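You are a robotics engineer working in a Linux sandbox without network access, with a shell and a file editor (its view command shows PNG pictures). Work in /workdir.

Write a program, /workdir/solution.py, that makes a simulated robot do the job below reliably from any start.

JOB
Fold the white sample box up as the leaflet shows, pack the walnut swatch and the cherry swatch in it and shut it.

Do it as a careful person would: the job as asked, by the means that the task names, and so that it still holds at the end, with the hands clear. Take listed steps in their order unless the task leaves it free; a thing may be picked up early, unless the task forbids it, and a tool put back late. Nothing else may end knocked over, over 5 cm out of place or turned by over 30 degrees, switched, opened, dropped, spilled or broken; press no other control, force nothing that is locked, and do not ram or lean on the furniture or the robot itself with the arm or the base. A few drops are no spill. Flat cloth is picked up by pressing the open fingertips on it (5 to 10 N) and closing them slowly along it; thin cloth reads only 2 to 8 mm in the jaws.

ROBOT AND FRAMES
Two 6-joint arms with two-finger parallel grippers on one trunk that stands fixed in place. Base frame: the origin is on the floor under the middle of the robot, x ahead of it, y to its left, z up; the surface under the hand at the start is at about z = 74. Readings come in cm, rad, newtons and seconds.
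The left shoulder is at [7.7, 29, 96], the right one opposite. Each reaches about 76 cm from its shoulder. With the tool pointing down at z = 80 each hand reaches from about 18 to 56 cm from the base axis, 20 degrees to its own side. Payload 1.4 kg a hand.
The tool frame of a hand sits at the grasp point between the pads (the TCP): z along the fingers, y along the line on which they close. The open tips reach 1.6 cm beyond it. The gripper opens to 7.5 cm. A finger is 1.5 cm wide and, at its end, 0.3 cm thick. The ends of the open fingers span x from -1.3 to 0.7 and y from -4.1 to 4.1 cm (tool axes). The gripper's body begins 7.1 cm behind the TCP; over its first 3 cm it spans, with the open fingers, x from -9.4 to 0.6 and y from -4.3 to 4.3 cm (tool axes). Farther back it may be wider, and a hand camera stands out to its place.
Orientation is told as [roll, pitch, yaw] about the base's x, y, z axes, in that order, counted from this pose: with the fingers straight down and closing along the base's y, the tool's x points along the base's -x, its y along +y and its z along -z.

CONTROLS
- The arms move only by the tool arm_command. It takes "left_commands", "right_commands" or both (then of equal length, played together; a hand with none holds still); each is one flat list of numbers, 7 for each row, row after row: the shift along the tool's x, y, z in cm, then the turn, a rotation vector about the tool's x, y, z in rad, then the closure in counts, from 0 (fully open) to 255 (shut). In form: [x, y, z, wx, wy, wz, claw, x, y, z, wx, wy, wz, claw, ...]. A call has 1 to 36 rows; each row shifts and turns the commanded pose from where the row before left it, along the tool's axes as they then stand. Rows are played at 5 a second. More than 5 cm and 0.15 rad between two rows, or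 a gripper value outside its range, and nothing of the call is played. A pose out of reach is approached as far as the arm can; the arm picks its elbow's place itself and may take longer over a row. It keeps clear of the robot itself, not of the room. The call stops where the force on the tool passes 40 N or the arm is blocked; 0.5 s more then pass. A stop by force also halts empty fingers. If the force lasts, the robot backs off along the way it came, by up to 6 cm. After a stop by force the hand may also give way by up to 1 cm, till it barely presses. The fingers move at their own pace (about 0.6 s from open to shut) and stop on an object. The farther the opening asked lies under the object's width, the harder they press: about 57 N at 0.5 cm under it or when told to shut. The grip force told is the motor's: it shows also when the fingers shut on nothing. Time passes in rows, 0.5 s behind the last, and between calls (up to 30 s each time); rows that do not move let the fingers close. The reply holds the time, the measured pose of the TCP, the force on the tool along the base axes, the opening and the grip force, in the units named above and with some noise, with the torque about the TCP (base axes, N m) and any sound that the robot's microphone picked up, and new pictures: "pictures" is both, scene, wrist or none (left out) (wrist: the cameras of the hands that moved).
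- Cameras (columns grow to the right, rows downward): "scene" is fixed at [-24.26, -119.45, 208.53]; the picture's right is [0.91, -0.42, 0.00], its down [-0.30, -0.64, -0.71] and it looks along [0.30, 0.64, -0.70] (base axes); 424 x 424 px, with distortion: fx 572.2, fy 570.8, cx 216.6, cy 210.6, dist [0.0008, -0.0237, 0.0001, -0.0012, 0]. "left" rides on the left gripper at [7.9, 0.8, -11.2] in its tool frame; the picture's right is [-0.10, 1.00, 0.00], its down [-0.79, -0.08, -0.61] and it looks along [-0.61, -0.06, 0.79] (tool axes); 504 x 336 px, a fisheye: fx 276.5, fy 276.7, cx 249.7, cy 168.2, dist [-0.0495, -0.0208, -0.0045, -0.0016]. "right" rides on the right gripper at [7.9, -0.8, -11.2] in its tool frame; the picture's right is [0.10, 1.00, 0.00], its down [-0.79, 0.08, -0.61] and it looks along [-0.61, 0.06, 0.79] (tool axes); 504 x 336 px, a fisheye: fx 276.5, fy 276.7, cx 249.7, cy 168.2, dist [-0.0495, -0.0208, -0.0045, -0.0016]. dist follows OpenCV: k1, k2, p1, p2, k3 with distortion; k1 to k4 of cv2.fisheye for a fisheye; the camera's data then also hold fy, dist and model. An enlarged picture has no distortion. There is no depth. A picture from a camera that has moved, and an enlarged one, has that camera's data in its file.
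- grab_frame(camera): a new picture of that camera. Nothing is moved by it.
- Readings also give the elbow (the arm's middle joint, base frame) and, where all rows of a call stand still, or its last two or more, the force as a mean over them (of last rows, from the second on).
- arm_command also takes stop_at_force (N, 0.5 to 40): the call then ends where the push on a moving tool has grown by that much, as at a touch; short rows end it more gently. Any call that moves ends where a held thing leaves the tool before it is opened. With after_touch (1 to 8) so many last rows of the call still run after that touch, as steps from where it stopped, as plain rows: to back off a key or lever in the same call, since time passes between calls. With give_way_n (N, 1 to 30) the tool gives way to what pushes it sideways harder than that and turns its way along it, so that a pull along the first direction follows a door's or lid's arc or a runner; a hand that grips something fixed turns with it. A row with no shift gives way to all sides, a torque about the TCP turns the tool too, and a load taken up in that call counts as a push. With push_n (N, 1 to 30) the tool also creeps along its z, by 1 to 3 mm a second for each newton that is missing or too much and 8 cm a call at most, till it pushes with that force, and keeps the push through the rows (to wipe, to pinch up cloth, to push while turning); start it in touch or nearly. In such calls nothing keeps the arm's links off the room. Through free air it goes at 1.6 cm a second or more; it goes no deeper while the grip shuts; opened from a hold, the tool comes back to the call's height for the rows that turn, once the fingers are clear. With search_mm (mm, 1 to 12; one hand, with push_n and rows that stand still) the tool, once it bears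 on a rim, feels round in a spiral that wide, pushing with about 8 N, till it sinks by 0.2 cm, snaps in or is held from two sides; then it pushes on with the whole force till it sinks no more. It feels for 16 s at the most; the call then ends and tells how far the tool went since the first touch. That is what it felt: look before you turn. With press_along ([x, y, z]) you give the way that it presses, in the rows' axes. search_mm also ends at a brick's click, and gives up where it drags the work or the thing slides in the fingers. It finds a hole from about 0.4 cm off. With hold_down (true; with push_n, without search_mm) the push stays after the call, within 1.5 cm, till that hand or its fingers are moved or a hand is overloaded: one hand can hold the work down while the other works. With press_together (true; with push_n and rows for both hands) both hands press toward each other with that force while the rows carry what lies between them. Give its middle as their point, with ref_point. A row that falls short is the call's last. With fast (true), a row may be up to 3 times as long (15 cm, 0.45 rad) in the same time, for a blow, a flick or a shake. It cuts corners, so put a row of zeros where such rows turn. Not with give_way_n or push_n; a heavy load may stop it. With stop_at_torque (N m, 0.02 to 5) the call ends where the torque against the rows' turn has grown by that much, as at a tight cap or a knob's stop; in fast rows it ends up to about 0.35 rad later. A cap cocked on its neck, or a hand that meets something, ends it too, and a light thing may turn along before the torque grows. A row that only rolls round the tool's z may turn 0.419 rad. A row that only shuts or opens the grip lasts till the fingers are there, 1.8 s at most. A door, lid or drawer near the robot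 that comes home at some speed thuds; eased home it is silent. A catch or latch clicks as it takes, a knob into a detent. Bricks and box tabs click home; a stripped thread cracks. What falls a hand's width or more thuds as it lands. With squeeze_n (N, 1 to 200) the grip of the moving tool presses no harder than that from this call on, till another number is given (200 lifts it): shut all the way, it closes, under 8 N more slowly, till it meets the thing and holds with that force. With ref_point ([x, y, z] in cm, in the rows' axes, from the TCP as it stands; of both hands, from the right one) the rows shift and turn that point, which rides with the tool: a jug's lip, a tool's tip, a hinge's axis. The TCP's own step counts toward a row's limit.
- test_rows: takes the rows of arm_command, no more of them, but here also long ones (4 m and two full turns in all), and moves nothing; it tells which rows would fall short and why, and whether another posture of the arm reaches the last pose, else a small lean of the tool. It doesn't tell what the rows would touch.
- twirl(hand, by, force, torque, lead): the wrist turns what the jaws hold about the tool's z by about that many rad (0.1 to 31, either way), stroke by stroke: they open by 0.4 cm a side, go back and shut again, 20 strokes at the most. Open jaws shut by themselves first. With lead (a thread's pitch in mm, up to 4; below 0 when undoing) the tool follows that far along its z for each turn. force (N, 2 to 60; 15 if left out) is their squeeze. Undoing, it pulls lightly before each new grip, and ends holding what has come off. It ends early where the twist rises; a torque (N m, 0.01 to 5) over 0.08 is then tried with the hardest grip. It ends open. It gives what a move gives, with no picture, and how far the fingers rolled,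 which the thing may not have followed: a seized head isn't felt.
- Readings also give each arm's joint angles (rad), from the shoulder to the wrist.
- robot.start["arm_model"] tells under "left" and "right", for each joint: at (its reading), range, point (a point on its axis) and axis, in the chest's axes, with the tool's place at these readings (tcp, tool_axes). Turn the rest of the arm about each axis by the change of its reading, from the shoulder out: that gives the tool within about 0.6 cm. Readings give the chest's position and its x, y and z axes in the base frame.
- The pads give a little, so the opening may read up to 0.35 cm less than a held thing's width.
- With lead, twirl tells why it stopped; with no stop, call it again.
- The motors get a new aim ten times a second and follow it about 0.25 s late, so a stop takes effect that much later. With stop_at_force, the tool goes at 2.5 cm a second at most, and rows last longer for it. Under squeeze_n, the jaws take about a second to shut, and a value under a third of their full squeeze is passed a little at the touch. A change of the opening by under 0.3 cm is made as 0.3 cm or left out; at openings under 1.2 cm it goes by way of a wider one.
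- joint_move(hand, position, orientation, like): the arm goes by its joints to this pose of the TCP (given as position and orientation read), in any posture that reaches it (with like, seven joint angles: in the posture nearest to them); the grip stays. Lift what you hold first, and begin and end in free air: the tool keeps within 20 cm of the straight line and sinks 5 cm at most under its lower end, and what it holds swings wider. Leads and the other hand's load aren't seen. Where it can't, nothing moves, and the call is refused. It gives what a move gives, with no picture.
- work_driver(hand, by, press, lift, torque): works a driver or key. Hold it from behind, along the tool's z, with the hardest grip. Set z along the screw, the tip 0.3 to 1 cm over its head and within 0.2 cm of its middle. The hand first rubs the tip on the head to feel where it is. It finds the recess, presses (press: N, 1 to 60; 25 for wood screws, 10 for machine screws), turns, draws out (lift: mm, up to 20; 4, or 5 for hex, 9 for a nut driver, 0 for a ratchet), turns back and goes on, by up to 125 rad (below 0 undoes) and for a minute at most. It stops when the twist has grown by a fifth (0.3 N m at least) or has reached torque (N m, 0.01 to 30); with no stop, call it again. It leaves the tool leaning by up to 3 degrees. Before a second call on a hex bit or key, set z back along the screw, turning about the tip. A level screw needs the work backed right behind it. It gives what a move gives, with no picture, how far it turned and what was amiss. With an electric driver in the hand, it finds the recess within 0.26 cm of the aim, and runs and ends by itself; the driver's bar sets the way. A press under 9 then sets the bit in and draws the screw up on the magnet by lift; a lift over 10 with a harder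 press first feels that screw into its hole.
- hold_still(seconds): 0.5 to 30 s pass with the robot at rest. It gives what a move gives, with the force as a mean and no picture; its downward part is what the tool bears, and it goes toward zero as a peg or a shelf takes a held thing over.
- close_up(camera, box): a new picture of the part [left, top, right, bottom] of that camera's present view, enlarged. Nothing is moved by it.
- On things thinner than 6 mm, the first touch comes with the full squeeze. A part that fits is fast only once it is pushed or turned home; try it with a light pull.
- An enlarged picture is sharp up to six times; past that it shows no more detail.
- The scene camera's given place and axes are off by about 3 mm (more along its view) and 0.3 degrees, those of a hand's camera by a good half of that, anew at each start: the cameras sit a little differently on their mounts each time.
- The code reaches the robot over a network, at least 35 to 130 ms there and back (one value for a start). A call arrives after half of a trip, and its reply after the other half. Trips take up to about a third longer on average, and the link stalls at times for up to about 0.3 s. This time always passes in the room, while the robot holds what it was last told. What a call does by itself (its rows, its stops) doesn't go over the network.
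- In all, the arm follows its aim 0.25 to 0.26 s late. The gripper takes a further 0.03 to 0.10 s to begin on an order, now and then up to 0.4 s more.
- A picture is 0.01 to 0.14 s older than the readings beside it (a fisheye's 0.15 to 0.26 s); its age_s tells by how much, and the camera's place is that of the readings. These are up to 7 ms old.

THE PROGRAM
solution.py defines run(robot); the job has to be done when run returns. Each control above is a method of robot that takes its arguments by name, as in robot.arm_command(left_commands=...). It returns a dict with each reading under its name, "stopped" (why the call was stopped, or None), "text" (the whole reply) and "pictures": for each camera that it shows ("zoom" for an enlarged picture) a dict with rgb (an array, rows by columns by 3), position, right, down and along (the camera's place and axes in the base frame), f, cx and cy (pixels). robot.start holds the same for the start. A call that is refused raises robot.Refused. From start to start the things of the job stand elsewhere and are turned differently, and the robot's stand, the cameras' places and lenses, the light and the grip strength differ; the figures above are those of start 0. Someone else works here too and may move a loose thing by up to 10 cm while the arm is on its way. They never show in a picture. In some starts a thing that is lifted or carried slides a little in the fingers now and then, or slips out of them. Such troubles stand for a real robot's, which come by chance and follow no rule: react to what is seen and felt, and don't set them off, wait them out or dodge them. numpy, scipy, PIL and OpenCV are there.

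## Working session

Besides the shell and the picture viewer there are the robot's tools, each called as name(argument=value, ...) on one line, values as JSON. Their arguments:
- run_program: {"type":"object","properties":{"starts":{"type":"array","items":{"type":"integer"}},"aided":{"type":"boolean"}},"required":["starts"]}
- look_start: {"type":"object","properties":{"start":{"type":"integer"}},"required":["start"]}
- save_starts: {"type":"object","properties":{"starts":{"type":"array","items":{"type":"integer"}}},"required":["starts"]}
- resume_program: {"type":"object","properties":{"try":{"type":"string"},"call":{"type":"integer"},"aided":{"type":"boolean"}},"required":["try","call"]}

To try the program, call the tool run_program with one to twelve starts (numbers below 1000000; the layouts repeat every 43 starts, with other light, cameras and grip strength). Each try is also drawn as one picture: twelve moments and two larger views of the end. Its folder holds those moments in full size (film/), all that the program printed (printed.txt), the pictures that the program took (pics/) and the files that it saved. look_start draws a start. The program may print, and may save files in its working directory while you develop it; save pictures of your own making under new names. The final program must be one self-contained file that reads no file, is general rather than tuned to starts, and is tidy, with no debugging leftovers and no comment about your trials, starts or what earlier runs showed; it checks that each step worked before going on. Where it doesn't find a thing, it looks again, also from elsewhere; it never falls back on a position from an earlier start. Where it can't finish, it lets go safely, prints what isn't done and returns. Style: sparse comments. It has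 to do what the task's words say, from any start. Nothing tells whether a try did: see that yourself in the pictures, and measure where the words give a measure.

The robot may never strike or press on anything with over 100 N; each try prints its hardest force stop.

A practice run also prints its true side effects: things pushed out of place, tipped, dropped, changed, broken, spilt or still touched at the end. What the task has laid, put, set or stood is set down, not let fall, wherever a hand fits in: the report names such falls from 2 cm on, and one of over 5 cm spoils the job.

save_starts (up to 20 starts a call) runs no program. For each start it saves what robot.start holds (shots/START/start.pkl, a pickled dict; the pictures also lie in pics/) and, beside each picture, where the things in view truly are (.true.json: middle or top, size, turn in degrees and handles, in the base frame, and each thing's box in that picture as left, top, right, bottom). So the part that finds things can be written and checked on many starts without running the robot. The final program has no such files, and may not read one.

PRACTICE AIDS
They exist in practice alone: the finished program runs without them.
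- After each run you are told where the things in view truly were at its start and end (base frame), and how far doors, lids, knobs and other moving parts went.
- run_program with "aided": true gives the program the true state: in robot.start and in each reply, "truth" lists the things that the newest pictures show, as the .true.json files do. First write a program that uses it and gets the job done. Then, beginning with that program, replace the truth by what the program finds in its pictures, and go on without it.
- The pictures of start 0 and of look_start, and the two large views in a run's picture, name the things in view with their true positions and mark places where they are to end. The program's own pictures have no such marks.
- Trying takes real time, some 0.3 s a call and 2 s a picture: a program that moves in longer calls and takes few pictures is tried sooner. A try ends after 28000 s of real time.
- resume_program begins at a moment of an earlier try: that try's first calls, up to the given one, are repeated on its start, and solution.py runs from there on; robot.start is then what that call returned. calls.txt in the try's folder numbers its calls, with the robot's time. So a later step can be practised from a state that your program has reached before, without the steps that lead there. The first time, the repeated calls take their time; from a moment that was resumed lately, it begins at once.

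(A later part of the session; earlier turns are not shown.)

```bash
cd /workdir && cat src/60_strokes.py src/65_tasks.py src/70_hands.py
```

```text
# Strokes: each gives a list of (step, creases' angles there)

MOMENT = 17.0  # N cm that it takes to bend a long crease
WALL = 4.72
LENGTH = {'side': WALL, 'inner': 4.34, 'tuck': 3.87, 'wing': 3.9}
PRESSING = {True: ((146, 9, 254), (152, 13, 259), (158, 17, 263), (164, 21, 267), (168, 25, 268)),
            False: ((152, 6, 239), (163, 7, 248), (172, 9, 257), (175, 12, 260))}  # angle, force, its direction


class Across:
    """A hand set across a crease of the base, its inner finger towards the base."""
    INNER, OUTER = -1, 1

    def __init__(self, shape, name, along, body, pitch):
        i = NAMES.index(name)
        R, t = shape.R[PARENT[i]], shape.t[PARENT[i]]
        self.origin = R @ (CREASE[i] + along * np.abs(HINGE[i])) + t
        self.out, self.axis, self.up = R @ WAY[i], R @ HINGE[i], R[:, 2]
        yaw = bearing(self.axis * body)
        self.R = down(yaw, pitch, yaw)
        self.spread = np.sign(self.out @ self.R[:, 1]) * V / 2
        self.tip = lowest(self.R)

    def ray(self, degrees):
        return np.cos(rad(degrees)) * self.out + np.sin(rad(degrees)) * self.up

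    def on(self, r, degrees, off=CARD / 2):
        """A point on the outer face of the flap."""
        return self.origin + r * self.ray(degrees) + off * self.ray(degrees - 90)

    def step(self, finger, at, width, roll=0, force=ZERO, torque=ZERO):
        return Step(at, turn(self.axis, roll) @ self.R, self.tip + finger * width * self.spread, width, force, torque)


def nip(shape, name, along, body, pitch):
    """One finger pins the crease while the other grips the flat flap's edge, and the hand rolls."""
    hand, length = Across(shape, name, along, body, pitch), LENGTH[name.split()[-1]]
    at, width = hand.on(-0.6, 0, -CARD), length + 1.5
    steps = [hand.step(hand.INNER, at + height * Z, width, -2.5) for height in (2.5, 0.7, 0)]
    steps.append(hand.step(hand.INNER, at, width, -2.5, -26 * Z, -4 * width * hand.axis))
    for roll in np.linspace(6, 37, 5):
        steps.append(hand.step(hand.INNER, at, length + 0.4, roll, -22 * Z, MOMENT * hand.axis))
    steps += [hand.step(hand.INNER, at, width + 0.3, 30, -8 * Z), hand.step(hand.INNER, at + 0.5 * Z, OPEN, 15),
              hand.step(hand.INNER, at + 4 * Z, OPEN, 0)]
    return [(step, {}) for step in steps]


def sweep(shape, name, limit, along, body, pitch, leans):
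    """The outer finger's pad carries a slightly raised flap up and over, and presses it down."""
    hand, first, kind = Across(shape, name, along, body, pitch), shape.angle(name), name.split()[-1]
    length, moment = LENGTH[kind], MOMENT * (1 if kind == 'side' else 0.75)
    depth = np.clip(length * np.sin(rad(first)) - 0.2, 0.6, 1.4)

    def posture(degrees):
        return np.interp(degrees, [30, 80], [5, 3]), -np.interp(degrees, [30, 110], leans)

    def carrying(degrees, load, away=0.0):
        width, roll = posture(degrees)
        if degrees < 90 + roll:
            at, r = hand.on(length, degrees) - depth * hand.ray(90 + roll), length
        else:
            at, r = hand.on(length - 1.3, degrees), length - 1.3
        grip = np.interp(degrees, [25, 65], [4, 0]) * (load > 0)
        force = load * moment / r * hand.ray(degrees + 90) - grip * hand.ray(degrees)
        return hand.step(hand.OUTER, at + away * hand.out, width, roll, force), {name: degrees}

    before, after = carrying(first, 0, 1.2), carrying(min(65, 0.45 * limit), 0, 0.6)
    steps = [(before[0].raised(2.5), before[1]), before, carrying(first, 0, -0.2), carrying(first, 0.2)]
    top = min(limit, 141)
    steps += [carrying(first + f * (top - first), min(1, 0.4 + 3 * f)) for f in np.linspace(0, 1, 10)[1:]]
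    for degrees, press, way in PRESSING[kind == 'side']:
        if degrees <= limit:
            steps.append((hand.step(hand.OUTER, hand.on(length - 1.0, degrees), *posture(degrees), press * hand.ray(way)),
                          {name: degrees}))
    return steps + [carrying(top - 1, 0.3), carrying(top - 36, 0.3), after, (after[0].raised(4), after[1])]


def press(shape, spot, force, width, yaw, lean, towards):
    """The fingertips hold the card down; the directions are counted from the box's u."""
    own = bearing(shape.R[0, :, 0])
    R = down(own + yaw, lean, own + towards)
    return [(Step(shape.at(*spot, CARD), R, lowest(R), width, -force * Z), {})]


def drag(shape, way, angle, spot, force, width, yaw, pitch):
    """The fingertips press on the card and take it along."""
    first, centre = press(shape, spot, force, width, yaw, pitch, yaw)[0][0], shape.t[0]
    steps = [first.moved(*motion(centre, f * way, f * angle))
             for f in np.linspace(0, 1, 2 + int(max(norm(way) / 4, abs(angle) / 10)))]
    return [(first, {})] + [(step._replace(force=step.force + 0.4 * force * unit(step.at - before.at)), None)
                            for before, step in zip(steps, steps[1:])]


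def gaze(shape, target, distance, yaw, lean):
    """The hand's camera looks at a point, past the fingers."""
    return [(Step(target, down(yaw, lean, yaw), np.array([6, 0, distance - 11.2])), {})]


def fold_ear(shape, name, body, lean):
    """One fingertip sweeps an ear round to its side wall. The hand turns so that no slanted flank of the finger
    meets the ear's top edge, which would push the wall over instead. Last it sets the wall upright again."""
    i = NAMES.index(name)
    side, first = NAMES[PARENT[i]], min(shape.angle(name), 0)
    way, inwards = shape.R[0] @ WAY[i], -shape.R[0] @ WAY[PARENT[i]]
    origin, sense = shape.at('base', CREASE[PARENT[i], 0], CREASE[i, 1], 1.4), cross(way, inwards)[2]
    slant = WALL * np.cos(rad(min(shape.angle(side), 88)))

    def finger(degrees, off, push=0.0, r=4.3):
        ray, ahead = (np.cos(a) * way + np.sin(a) * inwards for a in rad([degrees, degrees + 90]))
        turned = np.interp(degrees, [-45, 0, 90, 165], [-10, 25, 55, 90] if body > 0 else [0, 40, 45, 0])
        width = np.interp(degrees, [0, 90], [6.5, 3.5])
        R = down(bearing(body * way) + sense * turned, lean, bearing(-way))
        step = Step(origin + r * ray - off * ahead, R, TIP - sense * body * width / 2 * V, width, push * ahead)
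        return step, {name: degrees, side: 86}

    def wall(outside, height, push=0.0):
        R, at = down(bearing(body * way), lean, bearing(-way)), origin - 2 * way - outside * inwards + height * Z
        return Step(at, R, TIP - sense * body * 2.5 * V, 5.0, push * inwards), {name: 90, side: 86}

    before, after = finger(first, slant + 1.6), finger(125, 1.2)
    steps = [finger(degrees, 0.5, 1.7) for degrees in (first * 0.7 + 10, 30 + first / 3, 60, 95, 125, 152)]
    steps += [finger(175, 0.5, 2.0, 3.9), finger(150, 0.8), after, (after[0].raised(5), after[1])]
    steps += [wall(2.2, 5), wall(2.2, 2), wall(0.1, 2, 2.0), wall(1.5, 2), wall(1.5, 5.5)]
    return [(before[0].raised(5), before[1]), before, *steps]


def on_inner(shape, along, front, top, inner, inset):
    """A point on the outer face of the inner wall, the way into that face, and the creases' angles."""
    folds = {'front': front, 'top': top, 'inner': inner}
    folded = shape.folded(folds)
    return folded.at('inner', along, -17.88 + inset, 0), folded.axes('inner')[:, 2], folds


def raise_front(shape, along, body, pitch):
    """The outer pad carries the front flap up, stands it against the ears and bends its top over."""
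    hand, lean, width = Across(shape, 'front', along, body, pitch), 25, 4.5
    first = np.array([shape.angle(name) for name in ('front', 'top', 'inner')])
    depth = np.clip((on_inner(shape, along, *first, 0)[0][2] - shape.t[0, 2]) / np.cos(rad(lean)), 0.3, 1.3)

    def carrying(angles, push, grip=0.0, away=0.0):
        at, into, folds = on_inner(shape, along, *angles, 0 if sum(angles) < 90 - lean else 1.2)
        chord = unit(at - hand.origin)
        if sum(angles) < 90 - lean:
            at, into = at - depth * hand.ray(90 - lean), cross(hand.axis, chord)
        return hand.step(hand.OUTER, at + away * hand.out, width, -lean, push * into - grip * chord), folds

    before, after, bent = carrying(first, 0, away=1.2), carrying((48, 38, first[2]), 0, away=0.6), first[1:] + [7, 11]
    steps = [(before[0].raised(2.5), before[1]), before, carrying(first, 0, away=-0.2)]
    steps += [carrying((first[0] + f * (90 - first[0]), *bent), 2.4, grip)
              for f, grip in ((0.08, 2.5), (0.2, 2), (0.35, 1), (0.55, 0), (0.78, 0), (1, 0))]
    steps += [carrying((94, top, first[2] + 20), 5.5) for top in (25, 50, 72)]
    return steps + [carrying((80, 50, bent[1]), 1.5), carrying((62, 40, first[2]), 0.5), after, (after[0].raised(3), after[1])]


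def roll_front(shape, along, body, pitch):
    """The inner finger rolls the flap over the ears and down; the outer one follows and backs the front wall."""
    hand = Across(shape, 'front', along, body, pitch)
    first = [shape.angle(name) for name in ('front', 'top', 'inner')]

    def rolling(front, top, inner, push, off, width=6.0, lean=15, back=0.0):
        at, into, folds = on_inner(shape, along, front, top, inner, 1.2)
        return hand.step(hand.INNER, at - off * into, width, -lean, push * into - back * hand.out), folds

    before = rolling(*first, 0, 1.6)
    steps = [(before[0].raised(3), before[1]), before, rolling(70, first[1] + 5, first[2] + 3, 1.5, 0.3)]
    steps += [rolling(*s) for s in ((88, 48, 22, 3, 0.2), (94, 60, 29, 5, 0.1, 5.5), (93, 74, 33, 5.5, 0, 4.6, 15, 2),
                                    (93, 86, 37, 6, 0, 4.2, 12, 5), (93, 90, 50, 6, 0, 3.6, 8, 7))]
    folds = {'front': 90, 'top': 90, 'inner': 70}
    low = [hand.step(hand.OUTER, hand.on(r, 90), width, -lean, -press * Z - 2 * hand.out)
           for r, width, lean, press in ((1.4, 3.7, 3, 9), (0.2, 3.7, 0, 12), (0.3, 3.7, 0, 0))]
    shut = hand.step(0, hand.on(0.4, 90, -0.4), 1.0)
    return steps + [(step, folds) for step in (*low, shut, shut._replace(width=3.5), shut._replace(width=3.5).raised(6))]


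def lock_front(shape, along, body, pitch):
    """A light pinch works the tabs down into their slots, and a push on the wall's top drives them home."""
    hand = Across(shape, 'front', along, body, pitch)
    pinch = [hand.step(0, hand.on(r, 90, -0.4), width, 0, -push * Z)
             for r, width, push in ((7, 3.5, 0), (1.3, 3.5, 0), (1.3, 1, 0), (1.3, 1, 14), (1.3, 3.5, 0), (7, 3.5, 0))]
    drive = [hand.step(0, hand.on(r, 90, -0.55), 0.0, 0, -push * Z)
             for r, push in ((6.5, 0), (5.65, 0), (4.95, 5), (4.95, 12), (4.95, 20), (4.95, 28), (4.95, 0), (8.5, 0))]
    return [(step, {}) for step in pinch + drive]


def on_lid(shape, along, lid, back=None):
    """The blank with its lid swung to an angle, the back wall leading, and the creases' angles."""
    back = min(max(lid - 9, lid * 0.6), 90) if back is None else back
    folds = {'back': back, 'lid': lid - back}
    return shape.folded(folds), folds


def lift_lid(shape, wing, body, lean):
    """A light pinch on a wing, which pivots between the pads, lifts the lid off the table."""
    v = shape.R[0, :, 1]

    def carrying(degrees, push=0.0, width=0.0, away=0.0):
        folded, folds = on_lid(shape, 0, degrees)
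        R = down(bearing(body * v), np.interp(degrees, [20, 58], [0, lean]), bearing(v))
        at = folded.at(wing, np.sign(CREASE[NAMES.index(wing), 0]) * 11.0, 20.5) - away * R[:, 2]
        return Step(at, R, TIP, width, push * folded.axes('lid')[:, 2]), folds

    steps = [carrying(0, 0, 3.5, 4), carrying(0, 0, 3.5), carrying(0)]
    steps += [carrying(degrees, min(degrees / 25, 1.3)) for degrees in (10, 26, 42, 58)]
    return steps + [carrying(42, 0.5), carrying(26), carrying(26, 0, 3.5), carrying(26, 0, 3.5, 4.5)]


def swing_lid(shape, along, yaw, lean, home):
    """Shut fingers get under the lid's end and swing it up until the back wall stands. On its way home they carry
    it on till the other hand takes it over, and then back the box up from behind."""
    v, first = shape.R[0, :, 1], shape.angle('back') + shape.angle('lid')

    def carrying(degrees, push, away=0.0):
        folded, folds = on_lid(shape, along, degrees, shape.angle('back') if degrees == first else None)
        R = down(bearing(v) + yaw, np.interp(degrees, [50, 110], [lean, 30]), bearing(-v))
        flank = rad(max(degrees, 103 - lean))
        inwards, ahead = -np.cos(flank) * v - np.sin(flank) * Z, np.cos(flank) * Z - np.sin(flank) * v
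        deep = np.interp(degrees, [105, 150], [3.3, 7.5])
        at = folded.at('lid', along, 28.2, 0) + deep * inwards - 0.35 * ahead
        return Step(at + away * v, R, TIP, 0.0, push * 12 / (15.3 - deep) * folded.axes('lid')[:, 2]), folds

    before = carrying(first, 0, 3.5)
    steps = [(before[0].raised(5), before[1]), before]
    if not home:
        steps += [carrying(first + f * (102 - first), min(3 * f, 1.2)) for f in np.linspace(0, 1, 7)]
        after = carrying(36, 0, 4)
        return steps + [carrying(80, 0.5), carrying(55, 0), after, (after[0].raised(5), after[1])]
    steps += [carrying(first + f * (156 - first), min(3 * f, 1.2)) for f in np.linspace(0, 1, 9)]
    last, folds = steps[-1]
    behind = [Step(shape.at('base', along, at, z), last.R, TIP, 0.0) for at, z in ((6, 11), (10.5, 8), (9.8, 3.5), (8.5, 3.5))]
    return steps + [(step, folds) for step in (last.raised(2), *behind)]


def tuck_in(shape, along, body, pitch):
    """The outer pad holds the lid down by its tuck, bends the tuck in over the front wall and lowers it."""
    hand, u = Across(shape, 'front', along, body, pitch), shape.R[0, :, 0]
    lid, first = shape.angle('lid'), shape.angle('tuck')

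    def carrying(lid, tuck, moment=0.0, away=0.0, press=0.0):
        folds = {'back': 90, 'lid': lid, 'tuck': tuck}
        folded = shape.folded(folds)
        at = folded.at('tuck', along, 28.13 + 2.6, 0)
        levers = [cross(u, at - folded.at(name, along, CREASE[NAMES.index(name), 1])) for name in ('lid', 'tuck')]
        force = np.linalg.solve([*levers, u], [11, moment, 0]) - press * Z if moment else ZERO
        return hand.step(hand.OUTER, at - away * folded.axes('tuck')[:, 2], OPEN, -14, force), folds

    steps = [(hand.step(hand.OUTER, shape.at('base', along, v, z), 0.0, -35), {'back': 45, 'lid': 0})
             for v, z in ((-10.5, 7), (-9.6, 2.2), (-8.7, 2.2), (-14, 7), (-13, 13))]
    steps += [carrying(lid, first, away=3), carrying(lid, first, away=1), carrying(lid + 2, first + 2, 2)]
    steps += [carrying(69, first + 6, 3)]
    steps += [carrying(69 + 2 * f, first + 6 + f * (102 - first), 3 + 14 * f) for f in (0.12, 0.3, 0.5, 0.7, 0.88, 1)]
    steps += [carrying(74.5, 107, 17, press=1), carrying(79, 104, 16, press=3)]
    last, folds = steps[-1]
    after = last._replace(at=last.at + 1.5 * hand.out + 0.5 * Z, force=ZERO)
    return steps + [(step, folds) for step in (last._replace(force=-3 * Z), after, after.raised(5))]


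def press_lid(shape, along, body, pitch):
    """Shut fingers press the lid down till it lies flush."""
    hand = Across(shape, 'front', along, body, pitch)
    first = min(shape.angle('back') + shape.angle('lid') - 90, 88)

    def top(lid, push=0.0, height=0.0):
        folds = {'back': 90, 'lid': lid}
        return hand.step(0, shape.folded(folds).at('lid', along, 26.3, 0) + height * Z, 0.0, -14, -push * Z), folds

    steps = [top(first, 0, 3), top(first, 0, 0.8)]
    steps += [top(first + f * (90 - first), push) for f, push in ((0.3, 3), (0.6, 3.5), (0.9, 4), (1, 5), (1, 7), (1, 10))]
    return steps + [top(90), top(90, 0, 5)]


def grasp(pose, floor, above, opening, body, along, lean, towards):
    """The hand comes down on a swatch, with a finger beside each of its long sides."""
    R = down(pose[2] + body, lean, pose[2] + body + towards)
    at = np.array([*pose[:2], floor + 0.35 + opening / 2 * abs(R[2, 1])]) + along * heading(pose[2] + body)
    return [Step(at + 0.9 * R[:, 2] * [1, 1, 0] + height * Z, R, lowest(R), opening) for height in (above, 2.2, 0)]


def carry(shape, swatch, goal, body, flip, along, lean):
    steps = grasp(swatch.pose, swatch.floor, 6.5, 7.2, body, along, *lean) + grasp(*goal, 5.8, flip, along, *lean)
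    return [(step, {}) for step in steps]


# Tasks: each stroke with the ways in which it may be done

ALONG = {'inner': (-2.4, -1.2, 0, 1.2, 2.4), 'side': (-5.5, -3, 0, 3, 5.5), 'wing': (19.3, 21, 22.8, 24.5),
         'tuck': (-5.5, -3, 0, 3, 5.5)}
PITCHES = (-28, -14, 0, 14, 28)
FRONT, LID = ['front', 'top', 'inner'], ['back', 'lid', 'tuck']
SIDES, WINGS = ['far side', 'near side'], ['far wing', 'near wing']
EARS = ['near back ear', 'far back ear', 'near front ear', 'far front ear']


def upright(spot, force, width, yaw, lean, towards):
    return 0.5 * np.cos(rad(lean))


def pressing(shape, spots, force):
    """A hand holds the card down with both fingertips."""
    ways = product(spots, range(0, 360, 30), (-40, *PITCHES))
    return Task(shape, press, [(spot, force, OPEN, yaw, pitch, yaw) for spot, yaw, pitch in ways], liking=upright)


def leaning(shape, spots, force, towards):
    """A hand holds the card down with shut fingers while it leans out of the other one's way."""
    ways = product(spots, [force], [0.0], range(0, 360, 45), (20, 35), (towards - 35, towards, towards + 35))
    return Task(shape, press, ways, liking=upright)


def nipping(shape, name):
    along = ALONG[name.split()[-1]]
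    return Task(shape, nip, product([name], along, (1, -1), PITCHES), [name],
                lambda name, at, body, pitch: -abs(pitch) / 40 - abs(at - np.mean(along)) / 50)


def sweeping(shape, name, limit):
    kind, out = name.split()[-1], WAY[NAMES.index(name), 0]
    spots, force = {'side': ([('base', out * u, v) for u in (-5, -1.5) for v in (-6, -3, 0, 3, 6)], 25),
                    'wing': ([('lid', out * u, v) for u in (-5, -1.5) for v in (17, 19.5, 22, 25)], 20),
                    'tuck': ([('lid', u, v) for u in (-4.5, 0, 4.5) for v in (16, 18)], 20)}[kind]
    ways = product([name], [limit], ALONG[kind], (1, -1), PITCHES, ((0, 0), (12, 12), (12, 32)))
    return Task(shape, sweep, ways, [name], lambda *way: way[5][0] / 40 - abs(way[4]) / 60, pressing(shape, spots, force))


def turning_in(shape, name):
    end, side = WAY[NAMES.index(name), 1], BLANK[name][0]
    ways = [(name, 1, lean) for lean in (5, 15, 24)] + [(name, -1, lean) for lean in (18, 25, 32)]
    return Task(shape, fold_ear, ways, [name, side], lambda name, body, lean: 0.2 * body - abs(lean - 20) / 100,
                pressing(shape, [('base', u, -end * v) for u in (-4, 0, 4) for v in (2, 6, 10)], 16))


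def fronting(shape, stroke):
    return Task(shape, stroke, product((-2.2, 0, 2.2), (1, -1), PITCHES), FRONT + EARS[2:],
                lambda along, body, pitch: -abs(pitch) / 60 - abs(along) / 20,
                leaning(shape, [('base', 0, v) for v in (3, 5.5)], 25, -90))


def in_base(shape):
    return leaning(shape, [('base', u, v) for u in (-4, 0, 4) for v in (-2, 1.5)], 14, 90)


def lifting(shape):
    return Task(shape, lift_lid, product(WINGS, (1, -1), (0, 8, 16)), WINGS, helper=in_base(shape))


def swinging(shape, home):
    helper = in_base(shape)
    if home:
        helper = Task(shape.folded({'back': 90, 'lid': 62}), tuck_in, product((-3, 0, 3), (1, -1), PITCHES), FRONT + LID,
                      lambda along, body, pitch: -abs(pitch) / 40 - abs(along) / 10, nearest=5)
    return Task(shape, swing_lid, product((-3, 0, 3), range(-90, 91, 30), (48, 55), [home]), LID,
                lambda along, yaw, lean, home: lean / 50 - abs(along) / 20, helper)


def locking(shape):
    return Task(shape, lock_front, product((-2.2, 0, 2.2), (1, -1), PITCHES), FRONT + EARS[2:],
                lambda along, body, pitch: -abs(pitch - 10) / 40 - abs(along) / 10)


def closing(shape):
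    return Task(shape, press_lid, product((-3, 0, 3), (1, -1), PITCHES), FRONT + LID,
                lambda along, body, pitch: -abs(pitch) / 40 - abs(along) / 10)


def carrying(shape, swatch, goals):
    """Goals are (pose, height of the floor, height of the approach), the best first."""
    leans = [(0, 0), *product((12, 24, 36), [0]), (12, 180), (24, 180), *product((10,), (-90, 90)),
             *product((18,), (-135, -45, 45, 135))]

    def liking(swatch, goal, body, flip, along, lean):
        rank = [goal is other for other in goals].index(True)
        return -lean[0] / 40 - abs(lean[0] * np.sin(rad(lean[1]))) / 15 - abs(along) / 5 - rank / 20
    return Task(shape, carry, product([swatch], goals, (0, 180), (0, 180), (0, -2.5, 2.5), leans), liking=liking)


# Carrying strokes out

class Hands(Planner):

    def go(self, arm, steps, **options):
        if not self.play({arm: [(arm.solve(step)[1], step.width) for step in steps]}, **options):
            raise Trouble(f'the {arm.hand} arm was stopped')

    def go_shut(self, arm, steps, **options):
        """The fingers squeeze what they hold, whatever the steps' openings."""
        self.go(arm, [step._replace(width=0.0) for step in steps], **options)

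    def near(self, arm, step, within=0.2):
        self.go(arm, [step], wait=1)
        self.settle(arm, arm.solve(step)[0], within)

    def reach(self, arm, step, wait=1):
        """Bring a hand to a step through free air; the other hand makes way if it has to."""
        q, other = arm.solve(step)[0], self.other(arm)
        way = np.linspace(arm.q, q, 8)
        if not other.holding and ball_gap(arm.balls(way, step.width), self.other_balls(arm)).min() < 2:
            self.park(other)
        self.travel(arm, q, None if len(arm.load) else step.width, wait)

    def park(self, arm):
        q = arm.ik(np.array([29, 42 * arm.side, 91.0]), down(0))
        if norm(q - arm.q) > 0.1:
            self.travel(arm, q, wait=0)

    def let_go(self, *arms):
        paths = {}
        for arm in arms:
            if arm.holding:
                step, arm.holding = arm.holding._replace(at=arm.where(arm.holding.point)), None
                paths[arm] = [(arm.solve(step.raised(height))[0], None) for height in (0, 0, 2.5)]
        if paths:
            self.play(paths, pace=3)

    def withdraw(self):
        """Let go of everything where it is, setting a carried thing down first, and lift both hands."""
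        for arm in sorted(self.arms.values(), key=lambda arm: -arm.where()[2]):
            here = Step(arm.where(), arm.fk(arm.q)[1], TIP, min(arm.width + 1, OPEN))
            if len(arm.load) and arm.width > 1:
                here = here._replace(at=np.array([*here.at[:2], self.table + 0.3]))
                self.play({arm: [(arm.solve(here)[0], None)]}, pace=1.5, wait=1)
                here = here._replace(at=arm.where())
            arm.holding, arm.load = None, arm.load[:0]
            self.play({arm: [(arm.solve(here)[0], None), (arm.solve(here)[0], here.width)]}, wait=2, squeeze_n=200)
            if here.at[2] < self.table + 9:
                self.play({arm: [(arm.solve(here.raised(self.table + 10 - here.at[2]))[0], None)]}, pace=2, wait=1)
            if arm.adrift:
                self.resume(arm)

    def follow(self, strokes, gain=0.7, pace=2.5):
        """Take steps one by one, adding to their loads what the last ones turned out to lack."""
        extra = {arm: 0 for arm in strokes}
        for steps in zip(*strokes.values()):
            paths = {arm: [(arm.solve(step)[1] + extra[arm], step.width)] for arm, step in zip(strokes, steps)}
            if not self.play(paths, pace=pace):
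                raise Trouble('an arm was stopped')
            for arm, step in zip(strokes, steps):
                lag = step.at - arm.where(step.point)
                self.trace(arm, step, lag)  # DEV
                if step.force[2] < -6 and lag[2] < 0.5:
                    step = step._replace(at=step.at - lag[2] * Z)
                extra[arm] = 0.7 * extra[arm] + gain * (arm.solve(step)[0] - arm.q)
                strain = norm(arm.fk(arm.q + extra[arm])[0] - arm.fk(arm.q)[0])
                extra[arm] *= 4 / max(strain, 4)
```

```bash
cd /workdir && cat src/75_eyes.py src/78_move.py
```

```text
# Looking

class Swatch:
    def __init__(self, pose, floor, shade):
        self.pose, self.floor, self.shade = pose, floor, shade

    @property
    def block(self):
        return np.array([*self.pose[:2], self.floor + SWATCH[2] / 2]), SWATCH / 2, turn(Z, self.pose[2])


def swatch_border(pose, floor):
    return oblong(*SWATCH[:2])[0] @ turn(Z, pose[2]).T + [*pose[:2], floor]


def evidence(box):
    return box.found - box.missed


def sound(box):
    return box.found > 40 and box.found > 1.3 * box.missed


class Eyes(Hands):
    fresh = False  # nothing has touched the box since it was last seen as a whole

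    def look(self, arm, *guesses, reach=13):
        """Fit the box to a new picture from each guess of its creases, and seek it if it is not where it was."""
        self.view = view = self.snap(arm)
        guesses = guesses or [{}]
        box = max((self.box.fitted(view, folds) for folds in guesses), key=evidence)
        if box.found < 2.5 * box.missed and reach:
            self.box.place(view, self.box.x)
            pose, _ = search([view], box_rim(self.box.shape().folded(guesses[0])), paler, self.box.pose, reach, 30, 0.4)
            moved = max((self.box.fitted(view, folds, pose) for folds in guesses), key=evidence)
            box = moved if sound(moved) and evidence(moved) > max(evidence(box), 0) + 30 else box
        self.trace_look(view, box, guesses)  # DEV
        if sound(box):
            self.adopt(box)
        self.box.place(view, self.box.x)
        return box

    def wood(self, view):
        """The table's colour in a view."""
        grid = np.stack(np.meshgrid(np.arange(18., 80, 2), np.arange(-50., 50, 2), [self.table]), -1).reshape(-1, 3)
        colours = view.colours(grid[None, self.inland(grid) > 2])[0]
        tone = colours[:, 2] - colours[:, 0]
        return np.nanmedian(colours[tone <= np.nanpercentile(tone, 40)], 0)

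    def misfit(self, view, names, limits):
        """A function that tells how many square cm of a view contradict given angles of these creases."""
        shape, moving = self.box.shape(), CARRIED[[NAMES.index(name) for name in names]].any(0)
        rim = np.flatnonzero(moving[EDGE_PANEL])[::4]
        swept = np.vstack([shape.folded(dict(zip(names, angles))).edge(rim, 0 * rim)[0]
                           for angles in self.random.uniform(*limits, (60, len(names)))])
        tone, within = view.tone, np.zeros(view.rgb.shape[:2], np.uint8)
        cv2.fillConvexPoly(within, cv2.convexHull(view.project(swept)[0].clip(-999, 1999).astype(np.int32)), 1)
        pixels = np.argwhere(cv2.dilate(within, np.ones((9, 9))) & np.isfinite(tone))
        chosen = tuple(self.random.permutation(pixels)[:9000].T)
        rays, middle = view.rays[chosen] @ view.M.T, swept.mean(0)
        area = (view.project(middle)[1] / view.f) ** 2 * max(len(pixels) / 9000, 1)
        faces = view.colours(shape.edge(RIM, 0 * RIM)[0][None] * 0.8 + 0.2 * shape.t[0])[0]
        card, wood = np.nanpercentile(faces[:, 2] - faces[:, 0], 60), self.wood(view) @ [-1, 0, 1]
        brown = np.nan_to_num(card - tone) / max(card - wood, 0.15)
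        brown = np.clip(1.6 * brown + cv2.morphologyEx(brown, cv2.MORPH_TOPHAT, np.ones((5, 5))) - 0.55, 0, 1)[chosen]
        ground = view.eye + rays * ((self.table - view.eye[2]) / np.minimum(rays[:, 2], -0.01))[:, None]
        leaflet = block_gap(with_radii(np.linspace(ground, (ground + view.eye) / 2, 8, axis=1), 0), *self.things['leaflet'])
        bare = (1 - brown) * (self.inland(ground) > 1) * (ground[:, 0] > 19) * (leaflet > 1.5)
        still = shape.cast(view.eye, rays, ~moving)

        def misfit(angles):
            first, cut = shape.folded(dict(zip(names, angles))).cast(view.eye, rays, moving, still)
            return area * np.where(np.isinf(first), bare, np.abs(cut - brown)).sum()
        return misfit

    def confirm(self, arm):
        """Check from where a hand is that the box still stands as planned with."""
        before = self.box.pose
        self.box.may_have_moved(0.3, 1)
        box = self.look(arm)
        if norm((self.box.pose - before) * [1, 1, 0.2]) > 2 or box.missed > max(box.found, 30) and not self.fresh:
            raise Trouble('the box is not where it was')

    def gazes(self, target, distance=27):
        """Bring a camera to one place after the other from which it sees a point; yields its arm."""
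        shape, tried = self.box.shape(), []
        ways = product([target], (distance, distance - 5, distance + 5), range(-120, 121, 30), (0, 15, 30, 45))
        task = Task(shape, gaze, ways)
        for _ in range(3):
            choices = []
            for arm in self.arms.values():
                good, merit, _ = self.rate(arm, task)
                for i in good[merit > GOOD]:
                    step, = task.way(shape, task.options[i])
                    eye = step.tcp + step.R @ [7.9, 0, -11.2]
                    cost = norm(arm.solve(step)[0] - arm.q) + abs(task.options[i][1] - distance) / 10
                    cost += task.options[i][3] / 40 + sum(max(0, 3 - norm(eye - before) / 5) for before in tried)
                    choices.append((cost, arm, step, eye))
            if choices:
                _, arm, step, eye = min(choices, key=lambda choice: choice[0])
                tried.append(eye)
                self.let_go(*self.arms.values())
                self.park(self.other(arm))
                self.reach(arm, step, wait=2)
                yield arm

    def inspect(self, *guesses, arm=None):
        """Find out where the box is and how its creases stand: from where a hand is, else from better places."""
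        name = next(iter(guesses[0] if guesses else {}), 'base')
        self.box.expect(guesses[0] if guesses else {}, 6)
        self.box.may_have_moved(0.4, 1.5)
        self.fresh = False
        if arm and (box := self.look(arm, *guesses)).found > max(60, 2.5 * box.missed) and box.spread(name) < 2:
            return
        shape = self.box.shape()
        for arm in self.gazes((shape.at(name, *np.mean(BLANK[name][3][0], 0)) + shape.t[0]) / 2):
            if sound(self.look(arm, *guesses)):
                self.fresh = True
                return
        raise Trouble('the box cannot be made out')

    def survey(self):
        """Find the blank, the leaflet, the table's edges and the swatches."""
        self.things['leaflet'] = leaflet_block([45, 0, 0], TABLE, 200)
        self.box.put([38, 10, 0], 20, 90)
        views = []
        for x, y, z, yaw, lean in ((30, 26, 104, -12, 38), (35, 14, 96, 70, 8), (33, 22, 97, 20, 25)):
            for arm in sorted(self.arms.values(), key=lambda arm: -arm.side * arm.where()[1]):
                if y < 20:
                    self.park(self.other(arm))
                R = down(arm.side * yaw, lean, arm.side * yaw)
                self.reach(arm, Step(np.array([x, arm.side * y, z]), R, ZERO), wait=2)
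                views.append(self.snap(arm))
            fits = []
            for view in (view for view in views if view.arm.hand == 'left'):
                pose, _ = search([view], box_rim(self.box.shape()), paler, self.box.pose, 28, 180, 0.4)
                fits.append(self.box.fitted(view, pose=pose))
            if len(views) > 2 and max(map(evidence, fits)) > 120:
                break
        else:
            raise Trouble('the blank was not found')
        self.box.put(max(fits, key=evidence).pose, 2, 5)
        for view in views * 2:
            if sound(box := self.box.fitted(view)):
                self.adopt(box)
        for view in views:
            self.box.place(view, self.box.x * ~np.isin(np.arange(len(self.box.x)), self.box.own(view.arm)[6:12]))
        shape = self.box.shape()
        self.top = table_outline(views, shape)
        pose, merit = search(views, leaflet_rim(self.table), paler, np.array([60, 15, 0]), 30, 45, 0.4,
                             lambda places: shape.gap(with_radii(places[:, None] + self.table * Z, 0)) > 2)
        self.things['leaflet'] = leaflet_block(pose, self.table, LEAFLET[0] if merit > 0.3 else 200)
        self.trace_survey(views, pose, merit)  # DEV
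        self.find_swatches(views)

    def spot(self, view, pose, reach, floor):
        """The likeliest swatch near a pose in a view, apart from the known ones; None if there is none."""
        def allowed(places):
            apart = [block_gap(with_radii(places[:, None] + s.block[0] * Z, 0), *s.block) > 2 for s in self.swatches]
            return np.all([self.inland(places) > 1, places[:, 0] > 16, *apart], 0)

        for swatch in self.swatches:
            view.blank_out(*swatch.block)
        wood = self.wood(view)
        pose, _ = search([view], swatch_rim(floor, True), redder_than(wood), pose, reach, 90, 0.4, allowed)
        pose, merit = search([view], swatch_rim(floor), redder_than(wood), pose, 1.5, 12, 0.1)
        self.trace_spot(view, pose, merit)  # DEV
        if merit > 0.62:
            points, out = swatch_rim(floor)(view, pose)
            inside = (points - 0.5 * out) @ turn(Z, pose[2]).T + [*pose[:2], 0]
            return Swatch(pose, floor, np.nanmedian((view.colours(inside[None]) - wood) @ [1, 0, -1]))

    def note(self, swatch):
        self.swatches.append(swatch)
        self.things[swatch] = swatch.block

    def forget(self, swatch):
        self.swatches.remove(swatch)
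        del self.things[swatch]

    def find_swatches(self, views=(), first=()):
        """Look till both swatches are known."""
        def more():
            yield from sorted(views, key=lambda view: view.arm.side)
            for x, y in (*first, (52, -16), (30, -20), (48, 5), (45, -35), (28, 5), (40, 30), (62, -10), (25, -35)):
                arm = next(self.gazes(np.array([x, y, self.table]), 30), None)
                if arm:
                    self.look(arm)
                    yield self.view

        views_left = more()
        while len(self.swatches) < 2:
            view = next(views_left, None)
            if view is None:
                raise Trouble('a swatch was not found')
            while len(self.swatches) < 2 and (swatch := self.spot(view, np.array([42, -5, 0]), 40, self.table)):
                self.note(swatch)


# Moving the box and the swatches

class Mover(Eyes):

    def hold(self, arm, step):
        self.reach(arm, step.raised(2.5), wait=2)
        self.confirm(arm)
        self.press(arm, step)

    def press(self, arm, step):
        self.near(arm, step.raised(0.7), 0.4)
        arm.holding = step
        self.go(arm, [step.raised(0), step], pace=2)

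    def draggers(self, way, angle):
        """For each hand that is needed, the steps that shift the box, and turn it if two hands can."""
        shape = self.box.shape()
        spots = [(name, u, v) for name, v in (('base', -4), ('base', 0), ('base', 4), ('front', -10.5), ('inner', -15.5),
                                              ('lid', 16), ('lid', 23)) for u in (-5, 0, 5) if name in shape.flat()]

        def ways(share, turned, force, width):
            task = Task(shape, drag, product([share * way], [turned], spots, [force], [width], range(-120, 121, 30),
                                             (-14, 0, 14, 28, 40)))
            for arm in self.arms.values():
                good, merit, balls = self.rate(arm, task)
                merit = np.where(merit > 0.2, merit - 0.3 * (1 + task.steps.R[good, 0, 2, 2]), -1)
                yield [(merit[i], arm, task.way(shape, task.options[good[i]]), balls[1, i])
                       for i in np.argsort(-merit)[:150] if merit[i] > 0]

        for share in (1, 0.6, 0.3) if abs(angle) > 4 else ():
            left, right = ways(share, share * angle, 8, 0.0)
            pairs = [(min(a[0], b[0], 1) + min(span, 30) / 20, a, b) for a, b in product(left, right)
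                     if (span := norm(a[2][0].at - b[2][0].at)) > 16]
            for _, a, b in sorted(pairs, key=lambda pair: -pair[0])[:600]:
                if min(map(ball_gap, a[3], b[3])) > 1.5:
                    return {a[1]: a[2], b[1]: b[2]}
        for share in (1, 0.6, 0.3):
            singles = sum(ways(share, 0, 9, 5.0), [])
            if singles:
                _, arm, steps, _ = max(singles, key=lambda way: way[0] - 0.03 * norm(way[2][0].at - shape.at('base', 0, 5)))
                return {arm: steps}
        raise Trouble('the box is out of reach')

    def slide(self, way, angle):
        """Drag the box; returns a hand that is above it."""
        strokes, centre = self.draggers(way, angle), self.box.shape().t[0]
        for arm, steps in strokes.items():
            if len(strokes) == 1:
                self.park(self.other(arm))
            self.hold(arm, steps[0])
        try:
            self.follow({arm: steps[1:] for arm, steps in strokes.items()}, pace=1)
        finally:
            before = np.array([steps[0].at for steps in strokes.values()])
            after = np.array([arm.where(steps[0].point) for arm, steps in strokes.items()])
            angle = (bearing(after[-1] - after[0]) - bearing(before[-1] - before[0]) + 180) % 360 - 180
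            way = after.mean(0) + turn(Z, angle) @ (centre - before.mean(0)) - centre
            self.box.x[[0, 1, 5]] += 0.85 * np.array([*way[:2], rad(angle)])
            self.box.may_have_moved(0.5 + 0.07 * norm(way), 3)
        self.let_go(*strokes)
        return arm

    def relocate(self, lines):
        way, angle = self.best_move(lines)
        goal = self.box.pose + [*way[:2], angle]
        self.trace_move(goal)  # DEV
        for _ in range(8):
            x, y, angle = goal - self.box.pose
            if np.hypot(x, y) < 1 and abs(angle) < 4:
                break
            self.inspect(arm=self.slide(np.array([x, y, 0]), angle))

    def vacant(self, pose, swatch):
        """Room that a swatch would have on the table."""
        balls = with_radii(swatch_border(pose, self.table), 0)
        return min(self.inland(balls).min(), self.box.shape().gap(balls),
                   *(block_gap(balls, *block) for thing, block in self.things.items() if thing is not swatch))

    def nudge(self, swatch):
        """Drag a swatch that cannot be gripped where it lies to where it can."""
        top = Shape(np.eye(3), np.array([*swatch.pose[:2], swatch.floor + SWATCH[2] - CARD]), np.zeros(len(NAMES)))
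        least = min(self.vacant(swatch.pose, swatch) - 0.2, 1.5)
        ways = [7 * heading(degrees) for degrees in range(0, 360, 20)]
        ways = [way for way in ways if all(self.vacant(swatch.pose + f * way, swatch) > least for f in (0.5, 1))]
        task = Task(top, drag, product(ways or [ZERO], [0], [('base', 0, 0)], [7], [2.0], range(-90, 91, 30), (*PITCHES, 40)),
                    liking=lambda way, *rest: -norm((swatch.pose + way)[:2] - [40, -25]) / 3)
        plan = self.plan(task)
        if not ways or plan.merit < BARE:
            raise Trouble('a swatch is out of reach')
        steps = task.way(top, plan.option)
        self.reach(plan.arm, steps[0].raised(2.5))
        self.press(plan.arm, steps[0])
        self.follow({plan.arm: steps[1:]}, pace=1)
        self.let_go(plan.arm)
        return steps[-1].at[:2]

    def carry(self, swatch, goals):
        """Carry a swatch to the best of the goals (pose, floor, height of the approach); returns where it went."""
        shape = self.box.shape()
        task = carrying(shape, swatch, goals)
        merit, arm, option, _ = self.plan(task)
        if merit < FAIR:
            return self.nudge(swatch)
        self.park(self.other(arm))
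        self.reach(arm, task.way(shape, option)[0], wait=2)
        self.look(arm)
        seen = self.spot(self.view, swatch.pose, 4, swatch.floor)
        turned = seen and (seen.pose[2] - swatch.pose[2] + 90) % 180 - 90
        if not seen or norm(seen.pose[:2] - swatch.pose[:2]) > 2.5 or abs(turned) > 12:
            return swatch.pose[:2]
        seen.pose[2] = swatch.pose[2] + turned
        _, over, pick, above, close, put = task.way(shape, (seen, *option[1:]))
        self.near(arm, over)
        self.go(arm, [pick], pace=2, wait=1)
        self.grip(arm, 0, wait=0, squeeze_n=30)
        if abs(arm.width - SWATCH[1] + 0.15) > 0.45:
            raise Trouble('a swatch was missed')
        middles = seen.block[0] + np.multiply.outer([-4.6, -2.3, 0, 2.3, 4.6], heading(seen.pose[2]))
        arm.load = with_radii((middles - pick.tcp) @ pick.R, SWATCH[2] / 2)
        self.go_shut(arm, [over], pace=2)
        self.reach(arm, above)
        self.go_shut(arm, [close], wait=1)
        self.settle(arm, arm.solve(close)[0])
        self.go_shut(arm, [put._replace(force=-3 * Z)], pace=2, wait=1)
        arm.load = arm.load[:0]
        self.go(arm, [put, put], wait=1, squeeze_n=200)
        self.go(arm, [put.raised(7)], pace=3, wait=2)
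        self.look(arm)
        pose, floor, _ = option[1]
        if seen := self.spot(self.view, pose, 3, floor):
            self.note(seen)
        return pose[:2]

    def deliver(self, goals):
        """Carry the swatches, walnut first, as long as goals(swatch) names places for one."""
        for _ in range(12):
            left = [swatch for swatch in self.swatches if goals(swatch)]
            if not left:
                return
            swatch = min(left, key=lambda swatch: swatch.shade)
            places, place = goals(swatch), swatch.pose[:2]
            self.forget(swatch)
            try:
                place = self.carry(swatch, places)
            except (Trouble, self.robot.Refused) as trouble:
                self.trace_trouble(trouble)  # DEV
                place = next((arm.where()[:2] for arm in self.arms.values() if len(arm.load)), place)
                self.withdraw()
            self.find_swatches(first=[place])
        raise Trouble('a swatch could not be carried')

    def aside(self, swatch):
        """Places that are more out of the box's way than where a swatch lies."""
        edge = swatch_border(swatch.pose, 0)[:, 1].max()
        poses = [np.array([x, y, 0]) for x, y in product(range(30, 55, 2), (-37, -34, -31, -28, -22, -14)) if y < edge - 6]
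        poses = sorted((pose for pose in poses if edge > -25 and self.vacant(pose, swatch) > 1.8),
                       key=lambda pose: pose[1] + abs(pose[0] - 50) / 3)
        return [(pose, self.table, 3.5) for pose in poses[:3] + poses[3::len(poses) // 3 + 1]]

    def packed(self, swatch):
        shape = self.box.shape()
        u, v, _ = ((swatch_border(swatch.pose, 0) - shape.t[0]) @ shape.R[0]).T
        return np.abs(u).max() < 9 and -6.8 < v.min() and v.max() < 8.4

    def inside(self, swatch):
        """The free places in the box for a swatch that is not packed."""
        poses = [np.array([*self.box.shape().at('base', u, 1.0)[:2], self.box.pose[2] + 90]) for u in (3.7, -3.7)]
        other, = (other for other in self.swatches if other is not swatch)
        poses.sort(key=lambda pose: -norm(pose[:2] - other.pose[:2]))
        return [] if self.packed(swatch) else [(pose, self.table + CARD, 7) for pose in poses[:2 - self.packed(other)]]
```

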